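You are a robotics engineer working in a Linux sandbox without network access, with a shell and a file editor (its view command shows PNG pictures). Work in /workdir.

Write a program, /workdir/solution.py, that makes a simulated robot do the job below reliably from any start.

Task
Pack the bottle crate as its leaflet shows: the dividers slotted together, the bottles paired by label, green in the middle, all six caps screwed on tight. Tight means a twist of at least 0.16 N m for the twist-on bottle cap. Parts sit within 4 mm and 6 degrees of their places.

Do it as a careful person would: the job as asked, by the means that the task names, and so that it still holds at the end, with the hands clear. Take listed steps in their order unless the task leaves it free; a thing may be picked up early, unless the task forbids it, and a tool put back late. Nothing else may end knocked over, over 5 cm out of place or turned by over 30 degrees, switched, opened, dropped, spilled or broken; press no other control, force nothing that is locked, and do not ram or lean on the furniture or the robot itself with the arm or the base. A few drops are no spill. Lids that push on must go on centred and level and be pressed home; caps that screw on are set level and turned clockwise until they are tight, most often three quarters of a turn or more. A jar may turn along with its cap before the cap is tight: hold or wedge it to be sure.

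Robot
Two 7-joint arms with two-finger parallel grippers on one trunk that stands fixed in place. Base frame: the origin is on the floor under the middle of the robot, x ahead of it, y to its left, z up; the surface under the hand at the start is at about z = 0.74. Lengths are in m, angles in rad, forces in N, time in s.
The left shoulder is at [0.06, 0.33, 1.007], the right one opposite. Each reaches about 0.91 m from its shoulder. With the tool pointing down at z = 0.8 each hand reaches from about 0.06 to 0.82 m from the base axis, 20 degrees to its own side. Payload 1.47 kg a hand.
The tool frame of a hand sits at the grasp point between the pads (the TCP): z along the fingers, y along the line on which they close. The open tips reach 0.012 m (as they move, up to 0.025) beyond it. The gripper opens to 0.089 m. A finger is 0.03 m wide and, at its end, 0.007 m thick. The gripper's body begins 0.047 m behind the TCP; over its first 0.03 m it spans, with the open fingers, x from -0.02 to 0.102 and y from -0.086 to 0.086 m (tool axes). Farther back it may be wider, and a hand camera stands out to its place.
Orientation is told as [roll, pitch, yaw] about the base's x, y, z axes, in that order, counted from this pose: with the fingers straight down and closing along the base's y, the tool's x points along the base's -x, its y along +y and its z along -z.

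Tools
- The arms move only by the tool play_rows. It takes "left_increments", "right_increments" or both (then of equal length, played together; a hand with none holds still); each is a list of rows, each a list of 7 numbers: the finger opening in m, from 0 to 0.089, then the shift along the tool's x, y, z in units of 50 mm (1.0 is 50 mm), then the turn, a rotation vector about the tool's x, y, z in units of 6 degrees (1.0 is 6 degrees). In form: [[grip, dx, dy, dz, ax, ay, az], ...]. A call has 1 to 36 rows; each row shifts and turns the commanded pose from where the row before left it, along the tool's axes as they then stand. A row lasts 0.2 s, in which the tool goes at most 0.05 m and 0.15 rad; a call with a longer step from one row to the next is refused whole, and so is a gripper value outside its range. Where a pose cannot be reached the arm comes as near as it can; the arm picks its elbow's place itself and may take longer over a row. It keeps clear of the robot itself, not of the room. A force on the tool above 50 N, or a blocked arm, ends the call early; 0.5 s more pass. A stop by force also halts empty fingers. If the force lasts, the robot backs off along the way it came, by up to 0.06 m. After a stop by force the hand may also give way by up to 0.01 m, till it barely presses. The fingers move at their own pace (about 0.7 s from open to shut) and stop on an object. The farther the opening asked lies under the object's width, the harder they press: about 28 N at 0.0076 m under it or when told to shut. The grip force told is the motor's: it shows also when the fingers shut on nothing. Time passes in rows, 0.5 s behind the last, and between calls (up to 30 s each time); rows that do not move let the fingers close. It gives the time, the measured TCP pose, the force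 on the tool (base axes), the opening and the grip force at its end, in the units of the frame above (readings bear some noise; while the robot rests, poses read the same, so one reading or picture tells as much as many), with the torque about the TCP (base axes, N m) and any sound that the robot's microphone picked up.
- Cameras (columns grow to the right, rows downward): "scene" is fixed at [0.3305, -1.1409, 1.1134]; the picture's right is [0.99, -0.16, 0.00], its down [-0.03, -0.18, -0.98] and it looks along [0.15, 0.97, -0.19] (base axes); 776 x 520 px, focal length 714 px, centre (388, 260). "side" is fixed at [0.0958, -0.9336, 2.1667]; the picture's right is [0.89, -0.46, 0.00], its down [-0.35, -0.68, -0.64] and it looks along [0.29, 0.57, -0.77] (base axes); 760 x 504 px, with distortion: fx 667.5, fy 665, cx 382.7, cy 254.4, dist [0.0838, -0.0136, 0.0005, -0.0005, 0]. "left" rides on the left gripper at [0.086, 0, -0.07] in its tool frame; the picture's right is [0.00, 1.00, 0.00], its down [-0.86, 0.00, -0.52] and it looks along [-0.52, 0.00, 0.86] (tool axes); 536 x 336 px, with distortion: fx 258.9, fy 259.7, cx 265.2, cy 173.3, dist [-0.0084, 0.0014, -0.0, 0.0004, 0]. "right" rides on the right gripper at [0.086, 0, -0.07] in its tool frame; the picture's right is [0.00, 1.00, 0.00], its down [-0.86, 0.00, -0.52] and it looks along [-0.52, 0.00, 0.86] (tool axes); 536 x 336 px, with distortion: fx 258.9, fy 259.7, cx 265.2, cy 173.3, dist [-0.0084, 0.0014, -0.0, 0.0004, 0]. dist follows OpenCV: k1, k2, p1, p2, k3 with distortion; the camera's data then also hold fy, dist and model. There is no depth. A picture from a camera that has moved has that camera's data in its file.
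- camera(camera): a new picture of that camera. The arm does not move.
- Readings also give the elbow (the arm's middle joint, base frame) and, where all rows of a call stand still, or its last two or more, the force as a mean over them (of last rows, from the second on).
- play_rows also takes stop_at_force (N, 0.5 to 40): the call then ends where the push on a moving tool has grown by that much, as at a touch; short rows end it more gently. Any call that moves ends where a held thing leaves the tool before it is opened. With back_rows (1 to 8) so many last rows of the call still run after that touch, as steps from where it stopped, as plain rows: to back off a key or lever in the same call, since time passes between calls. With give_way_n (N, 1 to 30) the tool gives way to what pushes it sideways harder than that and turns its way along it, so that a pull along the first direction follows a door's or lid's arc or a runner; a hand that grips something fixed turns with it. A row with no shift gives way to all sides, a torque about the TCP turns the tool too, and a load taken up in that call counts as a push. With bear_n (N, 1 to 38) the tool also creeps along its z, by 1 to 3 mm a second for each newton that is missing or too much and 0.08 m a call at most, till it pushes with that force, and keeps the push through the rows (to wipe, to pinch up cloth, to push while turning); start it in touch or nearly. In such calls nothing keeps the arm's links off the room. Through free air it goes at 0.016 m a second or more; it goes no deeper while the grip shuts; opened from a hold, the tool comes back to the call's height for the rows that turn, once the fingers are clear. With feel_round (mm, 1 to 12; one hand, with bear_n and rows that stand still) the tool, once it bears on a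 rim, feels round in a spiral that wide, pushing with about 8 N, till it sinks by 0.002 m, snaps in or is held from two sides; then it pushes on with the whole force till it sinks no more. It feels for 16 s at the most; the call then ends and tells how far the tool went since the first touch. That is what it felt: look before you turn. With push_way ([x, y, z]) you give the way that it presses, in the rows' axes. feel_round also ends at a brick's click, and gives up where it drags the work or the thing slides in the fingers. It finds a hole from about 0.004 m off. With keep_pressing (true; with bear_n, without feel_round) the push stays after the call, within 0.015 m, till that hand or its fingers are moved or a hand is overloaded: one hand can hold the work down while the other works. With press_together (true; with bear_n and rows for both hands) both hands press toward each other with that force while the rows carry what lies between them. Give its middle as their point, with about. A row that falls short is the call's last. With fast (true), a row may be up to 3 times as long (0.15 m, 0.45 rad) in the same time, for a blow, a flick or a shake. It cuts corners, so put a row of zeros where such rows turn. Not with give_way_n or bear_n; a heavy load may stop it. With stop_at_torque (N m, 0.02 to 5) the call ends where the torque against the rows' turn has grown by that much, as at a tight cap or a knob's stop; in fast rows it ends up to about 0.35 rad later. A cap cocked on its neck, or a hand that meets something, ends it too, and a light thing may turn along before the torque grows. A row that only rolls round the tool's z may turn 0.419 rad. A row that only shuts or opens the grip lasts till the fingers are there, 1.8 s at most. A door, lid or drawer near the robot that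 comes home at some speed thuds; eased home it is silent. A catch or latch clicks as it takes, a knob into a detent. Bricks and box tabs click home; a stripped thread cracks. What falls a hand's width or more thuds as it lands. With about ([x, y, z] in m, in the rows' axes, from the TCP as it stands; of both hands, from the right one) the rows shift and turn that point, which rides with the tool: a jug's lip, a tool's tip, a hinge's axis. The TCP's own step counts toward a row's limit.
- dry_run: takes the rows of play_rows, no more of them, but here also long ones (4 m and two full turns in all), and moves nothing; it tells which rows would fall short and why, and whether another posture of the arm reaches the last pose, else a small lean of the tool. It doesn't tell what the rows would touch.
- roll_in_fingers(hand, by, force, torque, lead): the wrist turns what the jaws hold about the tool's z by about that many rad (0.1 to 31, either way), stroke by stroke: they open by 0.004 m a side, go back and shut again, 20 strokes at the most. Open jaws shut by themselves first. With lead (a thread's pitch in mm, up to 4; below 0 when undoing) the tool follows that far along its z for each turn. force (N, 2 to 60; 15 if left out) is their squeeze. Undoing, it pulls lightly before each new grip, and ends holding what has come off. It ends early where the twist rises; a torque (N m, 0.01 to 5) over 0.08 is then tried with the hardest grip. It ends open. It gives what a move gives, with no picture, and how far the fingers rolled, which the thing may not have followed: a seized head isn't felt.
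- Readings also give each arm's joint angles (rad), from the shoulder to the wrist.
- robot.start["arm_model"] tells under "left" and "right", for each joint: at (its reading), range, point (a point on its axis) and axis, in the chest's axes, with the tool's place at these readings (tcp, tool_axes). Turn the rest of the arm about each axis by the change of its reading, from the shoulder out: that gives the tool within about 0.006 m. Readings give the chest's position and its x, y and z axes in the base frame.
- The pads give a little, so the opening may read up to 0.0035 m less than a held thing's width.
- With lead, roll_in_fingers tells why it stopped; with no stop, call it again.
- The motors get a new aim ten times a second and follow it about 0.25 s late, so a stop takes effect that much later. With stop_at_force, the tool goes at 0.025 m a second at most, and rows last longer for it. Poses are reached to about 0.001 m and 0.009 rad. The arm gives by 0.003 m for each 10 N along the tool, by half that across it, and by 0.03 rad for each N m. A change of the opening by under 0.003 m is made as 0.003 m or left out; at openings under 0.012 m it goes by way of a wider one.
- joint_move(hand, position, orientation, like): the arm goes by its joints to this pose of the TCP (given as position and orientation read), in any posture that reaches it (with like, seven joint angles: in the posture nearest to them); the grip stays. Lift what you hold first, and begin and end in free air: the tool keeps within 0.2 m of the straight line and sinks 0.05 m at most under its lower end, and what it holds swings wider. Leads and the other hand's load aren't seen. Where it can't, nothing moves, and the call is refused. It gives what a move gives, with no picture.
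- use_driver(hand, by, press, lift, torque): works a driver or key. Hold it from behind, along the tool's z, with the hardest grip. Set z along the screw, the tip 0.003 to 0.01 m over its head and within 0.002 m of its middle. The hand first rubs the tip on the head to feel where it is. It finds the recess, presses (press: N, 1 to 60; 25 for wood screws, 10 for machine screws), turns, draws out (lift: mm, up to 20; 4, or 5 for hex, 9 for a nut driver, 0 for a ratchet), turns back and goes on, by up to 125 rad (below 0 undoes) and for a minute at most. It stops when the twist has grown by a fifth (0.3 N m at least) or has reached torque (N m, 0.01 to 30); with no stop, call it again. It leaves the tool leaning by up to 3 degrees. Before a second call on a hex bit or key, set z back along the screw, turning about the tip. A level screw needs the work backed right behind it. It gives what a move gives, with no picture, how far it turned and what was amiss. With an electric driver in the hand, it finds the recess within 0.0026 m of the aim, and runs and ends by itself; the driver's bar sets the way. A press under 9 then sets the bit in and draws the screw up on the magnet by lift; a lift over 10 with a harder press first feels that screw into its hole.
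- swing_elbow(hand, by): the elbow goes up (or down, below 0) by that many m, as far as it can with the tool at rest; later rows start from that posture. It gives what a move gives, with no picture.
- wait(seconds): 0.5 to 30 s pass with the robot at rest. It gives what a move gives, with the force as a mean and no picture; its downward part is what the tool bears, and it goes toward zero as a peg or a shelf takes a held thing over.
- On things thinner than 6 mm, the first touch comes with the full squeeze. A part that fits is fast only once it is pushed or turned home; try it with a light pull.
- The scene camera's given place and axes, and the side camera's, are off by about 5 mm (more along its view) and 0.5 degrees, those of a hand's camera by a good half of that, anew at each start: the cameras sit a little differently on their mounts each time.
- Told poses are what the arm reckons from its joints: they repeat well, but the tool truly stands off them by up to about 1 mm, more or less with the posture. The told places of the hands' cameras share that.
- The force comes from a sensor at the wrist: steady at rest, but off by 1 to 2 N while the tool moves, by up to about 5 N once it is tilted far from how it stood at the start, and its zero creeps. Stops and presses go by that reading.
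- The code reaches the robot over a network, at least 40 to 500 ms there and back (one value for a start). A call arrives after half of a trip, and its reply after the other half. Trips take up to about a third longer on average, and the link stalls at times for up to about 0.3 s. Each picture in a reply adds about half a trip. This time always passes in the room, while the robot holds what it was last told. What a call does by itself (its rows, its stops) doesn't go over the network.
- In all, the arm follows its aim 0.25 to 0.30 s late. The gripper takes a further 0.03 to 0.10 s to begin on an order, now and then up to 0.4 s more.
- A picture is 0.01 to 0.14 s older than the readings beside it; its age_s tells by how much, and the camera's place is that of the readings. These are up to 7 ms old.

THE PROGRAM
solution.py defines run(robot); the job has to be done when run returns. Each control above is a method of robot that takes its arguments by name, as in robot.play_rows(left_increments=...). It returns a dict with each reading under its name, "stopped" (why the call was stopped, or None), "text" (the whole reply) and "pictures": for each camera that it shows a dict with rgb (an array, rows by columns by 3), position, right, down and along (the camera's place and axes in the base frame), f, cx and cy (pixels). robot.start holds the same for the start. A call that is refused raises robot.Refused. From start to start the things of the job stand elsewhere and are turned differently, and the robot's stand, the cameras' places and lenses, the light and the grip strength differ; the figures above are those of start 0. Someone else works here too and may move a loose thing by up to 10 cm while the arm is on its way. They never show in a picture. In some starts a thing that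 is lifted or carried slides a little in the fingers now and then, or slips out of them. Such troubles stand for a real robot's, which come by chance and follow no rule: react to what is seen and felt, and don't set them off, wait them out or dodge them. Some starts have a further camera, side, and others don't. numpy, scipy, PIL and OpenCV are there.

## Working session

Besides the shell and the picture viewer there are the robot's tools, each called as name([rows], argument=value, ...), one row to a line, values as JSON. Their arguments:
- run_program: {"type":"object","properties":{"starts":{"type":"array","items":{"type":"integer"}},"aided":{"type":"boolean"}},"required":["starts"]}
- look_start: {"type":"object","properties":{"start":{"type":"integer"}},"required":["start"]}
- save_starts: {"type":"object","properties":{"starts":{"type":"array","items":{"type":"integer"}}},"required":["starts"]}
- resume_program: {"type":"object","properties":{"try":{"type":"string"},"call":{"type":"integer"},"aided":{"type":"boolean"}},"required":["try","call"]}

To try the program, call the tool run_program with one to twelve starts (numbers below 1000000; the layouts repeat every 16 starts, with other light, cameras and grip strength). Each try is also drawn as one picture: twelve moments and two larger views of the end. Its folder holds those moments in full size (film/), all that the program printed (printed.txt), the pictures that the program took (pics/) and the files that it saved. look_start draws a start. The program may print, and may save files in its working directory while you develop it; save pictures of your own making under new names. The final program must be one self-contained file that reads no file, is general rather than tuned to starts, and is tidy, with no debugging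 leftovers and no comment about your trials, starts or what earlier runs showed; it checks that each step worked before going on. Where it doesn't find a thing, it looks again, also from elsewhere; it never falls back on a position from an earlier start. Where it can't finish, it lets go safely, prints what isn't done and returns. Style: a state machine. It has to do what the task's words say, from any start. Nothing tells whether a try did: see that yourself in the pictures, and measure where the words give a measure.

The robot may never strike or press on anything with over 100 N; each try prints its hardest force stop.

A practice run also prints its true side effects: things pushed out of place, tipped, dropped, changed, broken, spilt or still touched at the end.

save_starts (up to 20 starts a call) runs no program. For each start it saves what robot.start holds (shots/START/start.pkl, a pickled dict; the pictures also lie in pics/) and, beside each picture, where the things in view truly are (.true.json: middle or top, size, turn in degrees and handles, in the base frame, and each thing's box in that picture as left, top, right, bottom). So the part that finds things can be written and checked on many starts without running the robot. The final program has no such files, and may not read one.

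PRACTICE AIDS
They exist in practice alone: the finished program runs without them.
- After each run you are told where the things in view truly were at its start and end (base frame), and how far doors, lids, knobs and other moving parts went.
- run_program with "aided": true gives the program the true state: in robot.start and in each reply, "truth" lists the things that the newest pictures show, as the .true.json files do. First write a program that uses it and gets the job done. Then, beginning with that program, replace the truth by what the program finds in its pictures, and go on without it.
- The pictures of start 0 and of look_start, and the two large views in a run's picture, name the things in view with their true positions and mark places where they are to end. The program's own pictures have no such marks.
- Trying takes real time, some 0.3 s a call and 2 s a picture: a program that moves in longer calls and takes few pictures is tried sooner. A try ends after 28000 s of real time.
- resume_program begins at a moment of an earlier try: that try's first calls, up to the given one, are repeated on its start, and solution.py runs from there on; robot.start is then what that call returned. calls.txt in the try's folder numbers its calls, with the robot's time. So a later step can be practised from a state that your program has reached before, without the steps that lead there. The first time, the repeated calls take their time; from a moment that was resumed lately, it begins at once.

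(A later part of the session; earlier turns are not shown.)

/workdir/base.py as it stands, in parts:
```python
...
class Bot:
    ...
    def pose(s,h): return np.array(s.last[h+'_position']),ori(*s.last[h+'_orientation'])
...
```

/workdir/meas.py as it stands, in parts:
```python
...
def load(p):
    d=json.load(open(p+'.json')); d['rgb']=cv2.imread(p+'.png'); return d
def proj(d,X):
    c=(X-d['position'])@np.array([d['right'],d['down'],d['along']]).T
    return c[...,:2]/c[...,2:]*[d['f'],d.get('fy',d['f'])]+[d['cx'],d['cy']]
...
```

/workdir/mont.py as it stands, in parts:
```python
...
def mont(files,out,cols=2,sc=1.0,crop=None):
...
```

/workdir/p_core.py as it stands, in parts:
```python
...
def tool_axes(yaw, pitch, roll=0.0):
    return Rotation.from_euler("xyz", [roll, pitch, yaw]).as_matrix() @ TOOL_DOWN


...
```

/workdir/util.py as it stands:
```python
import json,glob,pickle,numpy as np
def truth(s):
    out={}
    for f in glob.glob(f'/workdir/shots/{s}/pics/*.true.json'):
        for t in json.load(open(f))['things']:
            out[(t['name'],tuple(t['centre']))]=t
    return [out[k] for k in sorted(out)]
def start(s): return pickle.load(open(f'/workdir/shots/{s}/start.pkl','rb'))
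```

```bash
cd /workdir && cat > iktest.py <<'E'
from util import *; from kin import *; import solution as S
from scipy.optimize import least_squares
M=start(0)['arm_model']; print(M['left']['range'])
def ik(h,pose,q0):
    R=S.tool_axes(*pose[3:])
    def f(q):
        pts,p,A,_=fk(M[h],q); return np.r_[(p-pose[:3])*3,Rot.from_matrix(R.T@A).as_rotvec(),0.05*q[2]]
    r=least_squares(f,q0); return np.round(r.x,2),round(r.cost,5),np.round(fk(M[h],r.x)[0][[3,5]],2).tolist()
for h,s in(('left',1),('right',-1)):
    for x,y,z in((0.4,0.42,1.08),(0.47,0.42,1.08),(0.52,0.42,1.08),(0.52,0.42,1.05)):
        print(h,x,y,z,*ik(h,[x,y*s,z,np.pi*s,0],[0,0,0,2,0,1.2,0]))
    for x,y,z in((0.5,0.25,1.02),(0.63,0.05,0.87),(0.4,0.05,0.87),(0.45,0.25,0.87),(0.5,-0.08,0.87)):
        for q5 in(-1.5,1.5):
            r=ik(h,[x,y*s,z,np.pi/2*s,np.pi/2],[0,0,0,2,q5,1.4,-1.5])
            if r[0][5]>0: print(h,'hold',x,y,z,*r)
for d in('012_start2','013_start19','013_start24','013_start27'):
    L=pickle.load(open(f'runs/{d}/views.pkl','rb'))
    for v in [v for v in L if v['chain'][-1]=='tighten_cap'][::3]:
        h='left' if v['cam']=='right' else 'right'; print(d,h,np.round(v['read'][h+'_position'],2),np.round(v['read'][h+'_joint angles'],1))
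E
python3 iktest.py
```

```text
[[-3.05433, 3.05433], [-2.02458, 2.05949], [-3.05433, 3.05433], [-0.05236, 3.15905], [-3.05433, 3.05433], [-1.65806, 3.10669], [-3.05433, 3.05433]]
left 0.4 0.42 1.08 [-0.26 -0.43  0.    2.13 -0.    1.44 -0.26] 0.0 [[-0.01, 0.31, 1.3], [0.33, 0.4, 1.33]]
left 0.47 0.42 1.08 [-0.22 -0.2   0.    1.93  0.    1.41 -0.22] 0.0 [[0.05, 0.33, 1.3], [0.4, 0.4, 1.33]]
left 0.52 0.42 1.08 [-0.19 -0.03 -0.    1.76  0.    1.42 -0.19] 0.0 [[0.1, 0.34, 1.3], [0.45, 0.41, 1.33]]
left 0.52 0.42 1.05 [-0.19 -0.04 -0.    1.84  0.    1.33 -0.19] 0.0 [[0.1, 0.34, 1.3], [0.45, 0.41, 1.3]]
left hold 0.5 0.25 1.02 [-2.38 -1.41  1.52  2.19  2.6   2.99 -1.96] 0.0029 [[0.3, 0.17, 1.06], [0.43, 0.5, 1.05]]
left hold 0.5 0.25 1.02 [-0.4   0.29 -0.    2.1   1.27  1.84 -2.43] 0.0 [[0.18, 0.38, 1.27], [0.45, 0.5, 1.08]]
left hold 0.63 0.05 0.87 [ 0.06  0.86 -0.    1.63  1.62  1.53 -2.5 ] 0.0 [[0.32, 0.31, 1.16], [0.58, 0.3, 0.93]]
left hold 0.63 0.05 0.87 [ 0.06  0.86  0.    1.63  1.62  1.53 -2.5 ] 0.0 [[0.32, 0.31, 1.16], [0.58, 0.3, 0.93]]
left hold 0.4 0.05 0.87 [ 0.12 -3.14 -0.    4.52  1.55  1.45 -1.38] 0.0 [[0.01, 0.34, 0.71], [0.33, 0.3, 0.86]]
left hold 0.4 0.05 0.87 [ 0.1   0.4  -0.    2.49  1.67  1.55 -2.89] 0.0 [[0.22, 0.31, 1.26], [0.38, 0.3, 0.94]]
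left hold 0.45 0.25 0.87 [ 2.69 -0.91  0.    4.81  4.37  1.88 -2.43] 0.0 [[0.24, 0.42, 1.23], [0.4, 0.5, 0.93]]
left hold 0.45 0.25 0.87 [-0.43  0.55  0.    2.2   1.17  1.73 -2.79] 0.0 [[0.24, 0.41, 1.23], [0.42, 0.5, 0.94]]
left hold 0.5 -0.08 0.87 [ 0.38  0.64  0.    2.04  1.91  1.4  -2.71] 0.0 [[0.26, 0.25, 1.21], [0.47, 0.17, 0.94]]
left hold 0.5 -0.08 0.87 [ 0.38  0.64  0.    2.04  1.91  1.4  -2.71] 0.0 [[0.26, 0.25, 1.21], [0.47, 0.17, 0.94]]
right 0.4 0.42 1.08 [-0.26 -0.43  0.    2.13 -0.    1.44 -0.26] 0.0 [[-0.01, -0.31, 1.3], [0.33, -0.4, 1.33]]
right 0.47 0.42 1.08 [-0.22 -0.2  -0.    1.93 -0.    1.41 -0.22] 0.0 [[0.05, -0.33, 1.3], [0.4, -0.4, 1.33]]
right 0.52 0.42 1.08 [-0.19 -0.03 -0.    1.76 -0.    1.42 -0.19] 0.0 [[0.1, -0.34, 1.3], [0.45, -0.41, 1.33]]
right 0.52 0.42 1.05 [-0.19 -0.04 -0.    1.84 -0.    1.33 -0.19] 0.0 [[0.1, -0.34, 1.3], [0.45, -0.41, 1.3]]
right hold 0.5 0.25 1.02 [-2.38 -1.41  1.52  2.19  2.6   2.99 -1.96] 0.0029 [[0.31, -0.17, 1.06], [0.43, -0.5, 1.05]]
right hold 0.5 0.25 1.02 [-0.4   0.29 -0.    2.1   1.27  1.84 -2.43] 0.0 [[0.18, -0.38, 1.27], [0.45, -0.5, 1.08]]
right hold 0.63 0.05 0.87 [ 0.06  0.86 -0.    1.63  1.62  1.53 -2.5 ] 0.0 [[0.32, -0.31, 1.16], [0.58, -0.3, 0.93]]
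right hold 0.63 0.05 0.87 [ 0.06  0.86  0.    1.63  1.62  1.53 -2.5 ] 0.0 [[0.32, -0.31, 1.16], [0.58, -0.3, 0.93]]
right hold 0.4 0.05 0.87 [ 0.12 -3.14  0.    4.52  1.55  1.45 -1.38] 0.0 [[0.01, -0.34, 0.71], [0.33, -0.3, 0.86]]
right hold 0.4 0.05 0.87 [ 0.1   0.4   0.    2.49  1.67  1.55 -2.89] 0.0 [[0.22, -0.31, 1.26], [0.38, -0.3, 0.94]]
right hold 0.45 0.25 0.87 [ 2.69 -0.91 -0.    4.81  4.37  1.88 -2.43] 0.0 [[0.24, -0.42, 1.23], [0.4, -0.5, 0.93]]
right hold 0.45 0.25 0.87 [-0.43  0.55 -0.    2.2   1.17  1.73 -2.79] 0.0 [[0.24, -0.41, 1.23], [0.42, -0.5, 0.94]]
right hold 0.5 -0.08 0.87 [ 0.38  0.64  0.    2.04  1.91  1.4  -2.71] 0.0 [[0.26, -0.25, 1.21], [0.47, -0.17, 0.94]]
right hold 0.5 -0.08 0.87 [ 0.38  0.64 -0.    2.04  1.91  1.4  -2.71] 0.0 [[0.26, -0.25, 1.21], [0.47, -0.17, 0.94]]
012_start2 left [0.63 0.05 0.87] [-0.3  0.9  0.5  1.6  1.3  1.3 -2.5]
012_start2 right [ 0.63 -0.04  0.87] [ 2.7 -1.  -2.4  1.6  1.2  1.1 -2.4]
013_start19 left [0.63 0.06 0.87] [ 0.5  1.  -0.6  1.7  1.9  1.9 -2.5]
013_start19 right [ 0.63 -0.03  0.87] [ 2.3 -1.8 -1.7  1.7 -0.1  0.6 -1.7]
013_start24 left [0.63 0.04 0.87] [ 0.   0.9  0.   1.6  1.6  1.5 -2.5]
013_start24 right [ 0.63 -0.05  0.87] [-0.4  1.   0.7  1.6  1.2  1.1 -2.4]
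013_start27 left [0.6  0.09 0.87] [-0.2  0.8  0.2  1.8  1.4  1.4 -2.5]
013_start27 right [ 0.61 -0.    0.87] [ 2.7 -1.  -2.4  1.7  1.3  1.  -2.5]
```

```bash
cd /workdir && cat > data.py <<'E'
import pickle,glob,numpy as np,cv2
def views(d):
    L=pickle.load(open(f'runs/{d}/views.pkl','rb')); F=sorted(f for f in glob.glob(f'runs/{d}/pics/*.png') if '/000_' not in f)
    F.sort(key=lambda f:int(f.split('/')[-1].split('_')[0]))
    assert len(F)==len(L),(len(F),len(L))
    for v,f in zip(L,F): v['file']=f; v['tag']='/'.join(c for c in v['chain'] if not c.startswith('_run')); v['run']=d
    return L
def rgb(v): return cv2.imread(v['file'])[...,::-1].copy()
E
python3 - <<'E'
from data import *; from mont import mont
L=views('013_start27'); from collections import Counter; print(Counter(v['tag'] for v in L))
g=lambda t,i:[v['file'] for v in L if v['tag']==t][i]
mont([g('take_divider/look_down',0),g('fit_divider/see_hold',0),g('fit_divider/see_hold',2),g('fit_divider/home_in',2),g('take_bottle/take/home_in',0),g('take_bottle/take',4),g('place_bottle/home_in',5),g('take_cap/take',0),g('start_cap/home_in',2),g('start_cap',4),g('tighten_cap',1),g('inspect/look_down',0)],'pics/m.png',3)
E
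```

```text
Counter({'start_cap': 12, 'survey/calibrate': 8, 'take_bottle/take/home_in': 6, 'take_bottle/take': 6, 'place_bottle/home_in': 6, 'place_bottle': 6, 'take_cap/take/home_in': 6, 'take_cap/take': 6, 'start_cap/home_in': 6, 'tighten_cap/home_in': 6, 'tighten_cap': 6, 'survey/look_down': 4, 'survey/calibrate/look_down': 4, 'inspect/look_down': 4, 'set_crate/shift/take/home_in': 3, 'set_crate/shift/take': 3, 'take_divider/look_down': 3, 'take_divider/grip_divider': 3, 'fit_divider/see_hold': 3, 'fit_divider/home_in': 3, 'fit_divider/look_down': 3, 'set_crate': 2, 'set_crate/home_in': 1})
```

View /workdir/pics/m.png

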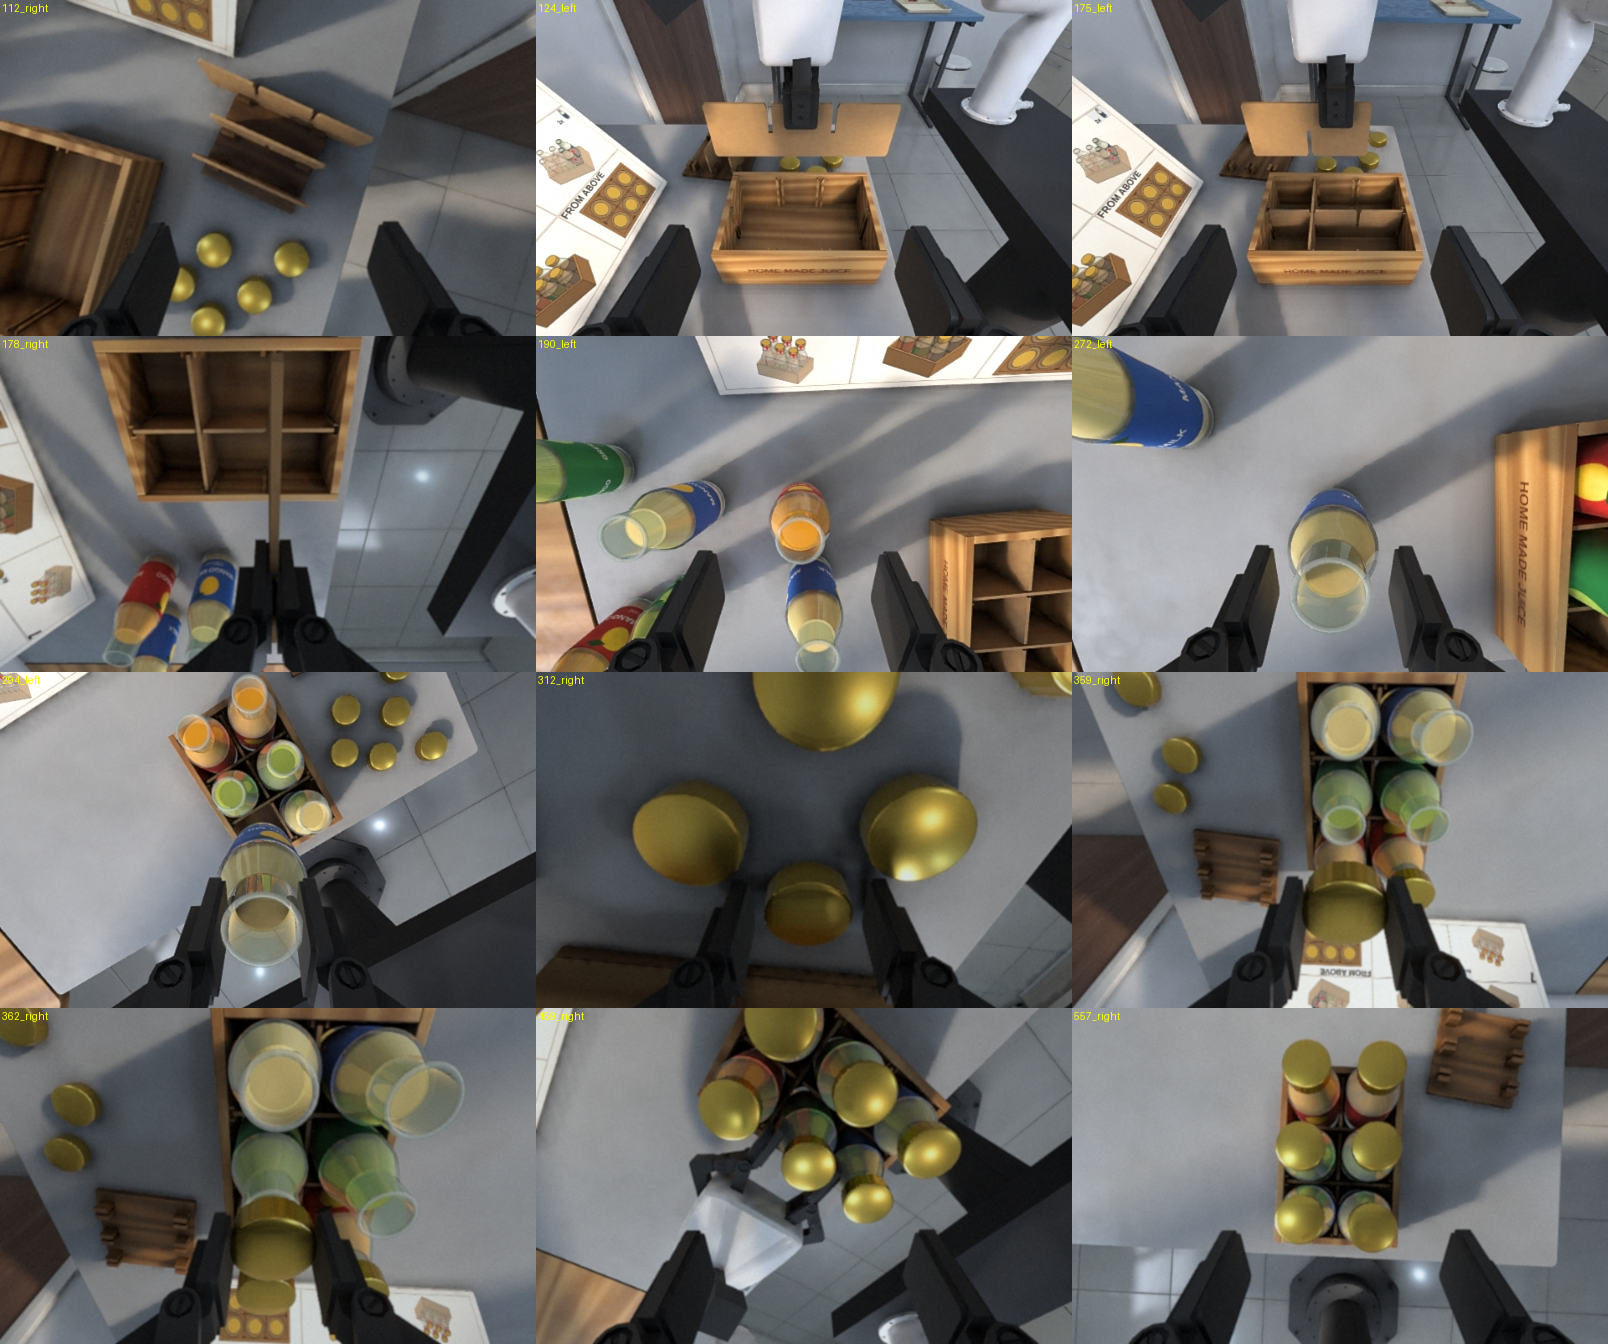

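```bash
cd /workdir && cat > cstat.py <<'E'
from data import *; from meas import proj; import util,os
from collections import defaultdict
def wb(im):
    f=cv2.GaussianBlur(im.astype(np.float32),(0,0),1.0); p=f[::4,::4].reshape(-1,3); mx=p.max(1)
    g=p[(mx>40)&(mx<235)&(p.min(1)>0.72*mx)]; c=np.median(g/g.mean(1,keepdims=True),0); return f/c,c
S=defaultdict(list); G=[]
def add(im,p,T):
    f,c=wb(im); G.append([*c,np.median(im)]); hsv=cv2.cvtColor(f,cv2.COLOR_RGB2HSV); p={k:np.array(v) for k,v in p.items()}
    for t in T:
        C=np.array(t['centre']); d=p['position']-C; d[2]=0; D=np.linalg.norm(d); d/=D; P=[]
        if 'cap' in t['name']: P=[('gold',C+[x,y,.008]) for x,y in((0,0),(.012,0),(-.012,0),(0,.012),(0,-.012))]+[('goldside',C+d*.02)]*int(D>.1)
        elif 'mango' in t['name']:
            k=t['name'][:5]; P=[(k+'cone',C+d*.023+[0,0,.03])]+[(k+'label',C+d*.027+[0,0,z]) for z in(-.05,.01) if D>.12 and C[2]==.814]
        elif 'crate' in t['name']:
            a=np.radians(t['yaw']); R=np.array([[np.cos(a),-np.sin(a),0],[np.sin(a),np.cos(a),0],[0,0,1]]); P=[('wood',C+R@[x,y,z]) for x in(-.094,.094) for y in(-.062,.062) for z in(-.03,.03)]
        else: P=[('div',C)]
        for k,X in P:
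            u,v=proj(p,X)
            if 5<u<530 and 5<v<200: S[k].append(hsv[int(v),int(u)])
for d in sorted(os.listdir('runs')):
    if d>='012' and os.path.exists(f'runs/{d}/views.pkl'):
        for v in views(d):
            if 'survey' in v['tag'] or 'take/home_in' in v['tag']: add(rgb(v),v['pic'],v['truth'])
for s in range(16):
    st=util.start(s)
    for h in('left','right'): p=dict(st['pictures'][h]); add(p.pop('rgb'),p,util.truth(s))
np.set_printoptions(precision=2,suppress=True,linewidth=200)
print(np.percentile(G,[0,50,100],axis=0))
for k in sorted(S):
    a=np.array(S[k]); a[:,0]=(a[:,0]+60)%360-60; q=np.percentile(a,[3,10,50,90,97],axis=0); print(k.ljust(11),len(a),'H',q[:,0].round(),'S',q[:,1],'V',q[:,2].round())
E
python3 cstat.py; python3 - <<'E'
from data import *
ims=[]
for d in('012_start2','013_start19','013_start21','013_start7'):
    L=views(d); g=lambda t,i:rgb([v for v in L if v['tag']==t][i])
    ims.append(np.vstack([g('place_bottle/home_in',1)[130:310,200:334],g('start_cap/home_in',4)[90:290,200:334]]))
cv2.imwrite('pics/m.png',cv2.resize(np.hstack(ims),None,fx=3,fy=3,interpolation=cv2.INTER_CUBIC)[...,::-1])
E
```

```text
[[  0.92   0.98   0.94  70.  ]
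 [  0.97   1.     1.03 107.  ]
 [  1.05   1.02   1.09 157.  ]]
div         257 H [26. 28. 31. 72. 93.] S [0.32 0.39 0.47 0.63 0.68] V [ 36.  51.  95. 138. 182.]
gold        3164 H [41. 42. 44. 48. 52.] S [0.37 0.55 0.65 0.68 0.69] V [103. 115. 156. 236. 260.]
goldside    588 H [32. 40. 44. 46. 48.] S [0.21 0.4  0.65 0.77 0.91] V [ 58.  65.  89. 132. 161.]
greencone   128 H [42. 68. 72. 79. 85.] S [0.26 0.33 0.42 0.47 0.67] V [ 80.  90. 125. 165. 183.]
greenlabel  118 H [ 66.  85. 124. 133. 135.] S [0.14 0.23 0.46 0.58 0.61] V [ 47.  56.  76. 111. 137.]
mangocone   158 H [44. 45. 48. 52. 55.] S [0.23 0.29 0.37 0.46 0.57] V [104. 113. 144. 199. 236.]
mangolabel  237 H [ 27.  52. 219. 221. 225.] S [0.05 0.09 0.52 0.7  0.72] V [ 45.  56.  81. 120. 142.]
ripe cone   170 H [29. 30. 33. 37. 45.] S [0.35 0.45 0.58 0.64 0.67] V [ 93. 108. 134. 178. 213.]
ripe label  153 H [ 2.  2.  6. 27. 42.] S [0.28 0.36 0.7  0.78 0.81] V [ 65.  69.  98. 122. 137.]
wood        1151 H [25. 26. 29. 32. 34.] S [0.4  0.46 0.53 0.65 0.73] V [ 22.  40.  95. 148. 175.]
```

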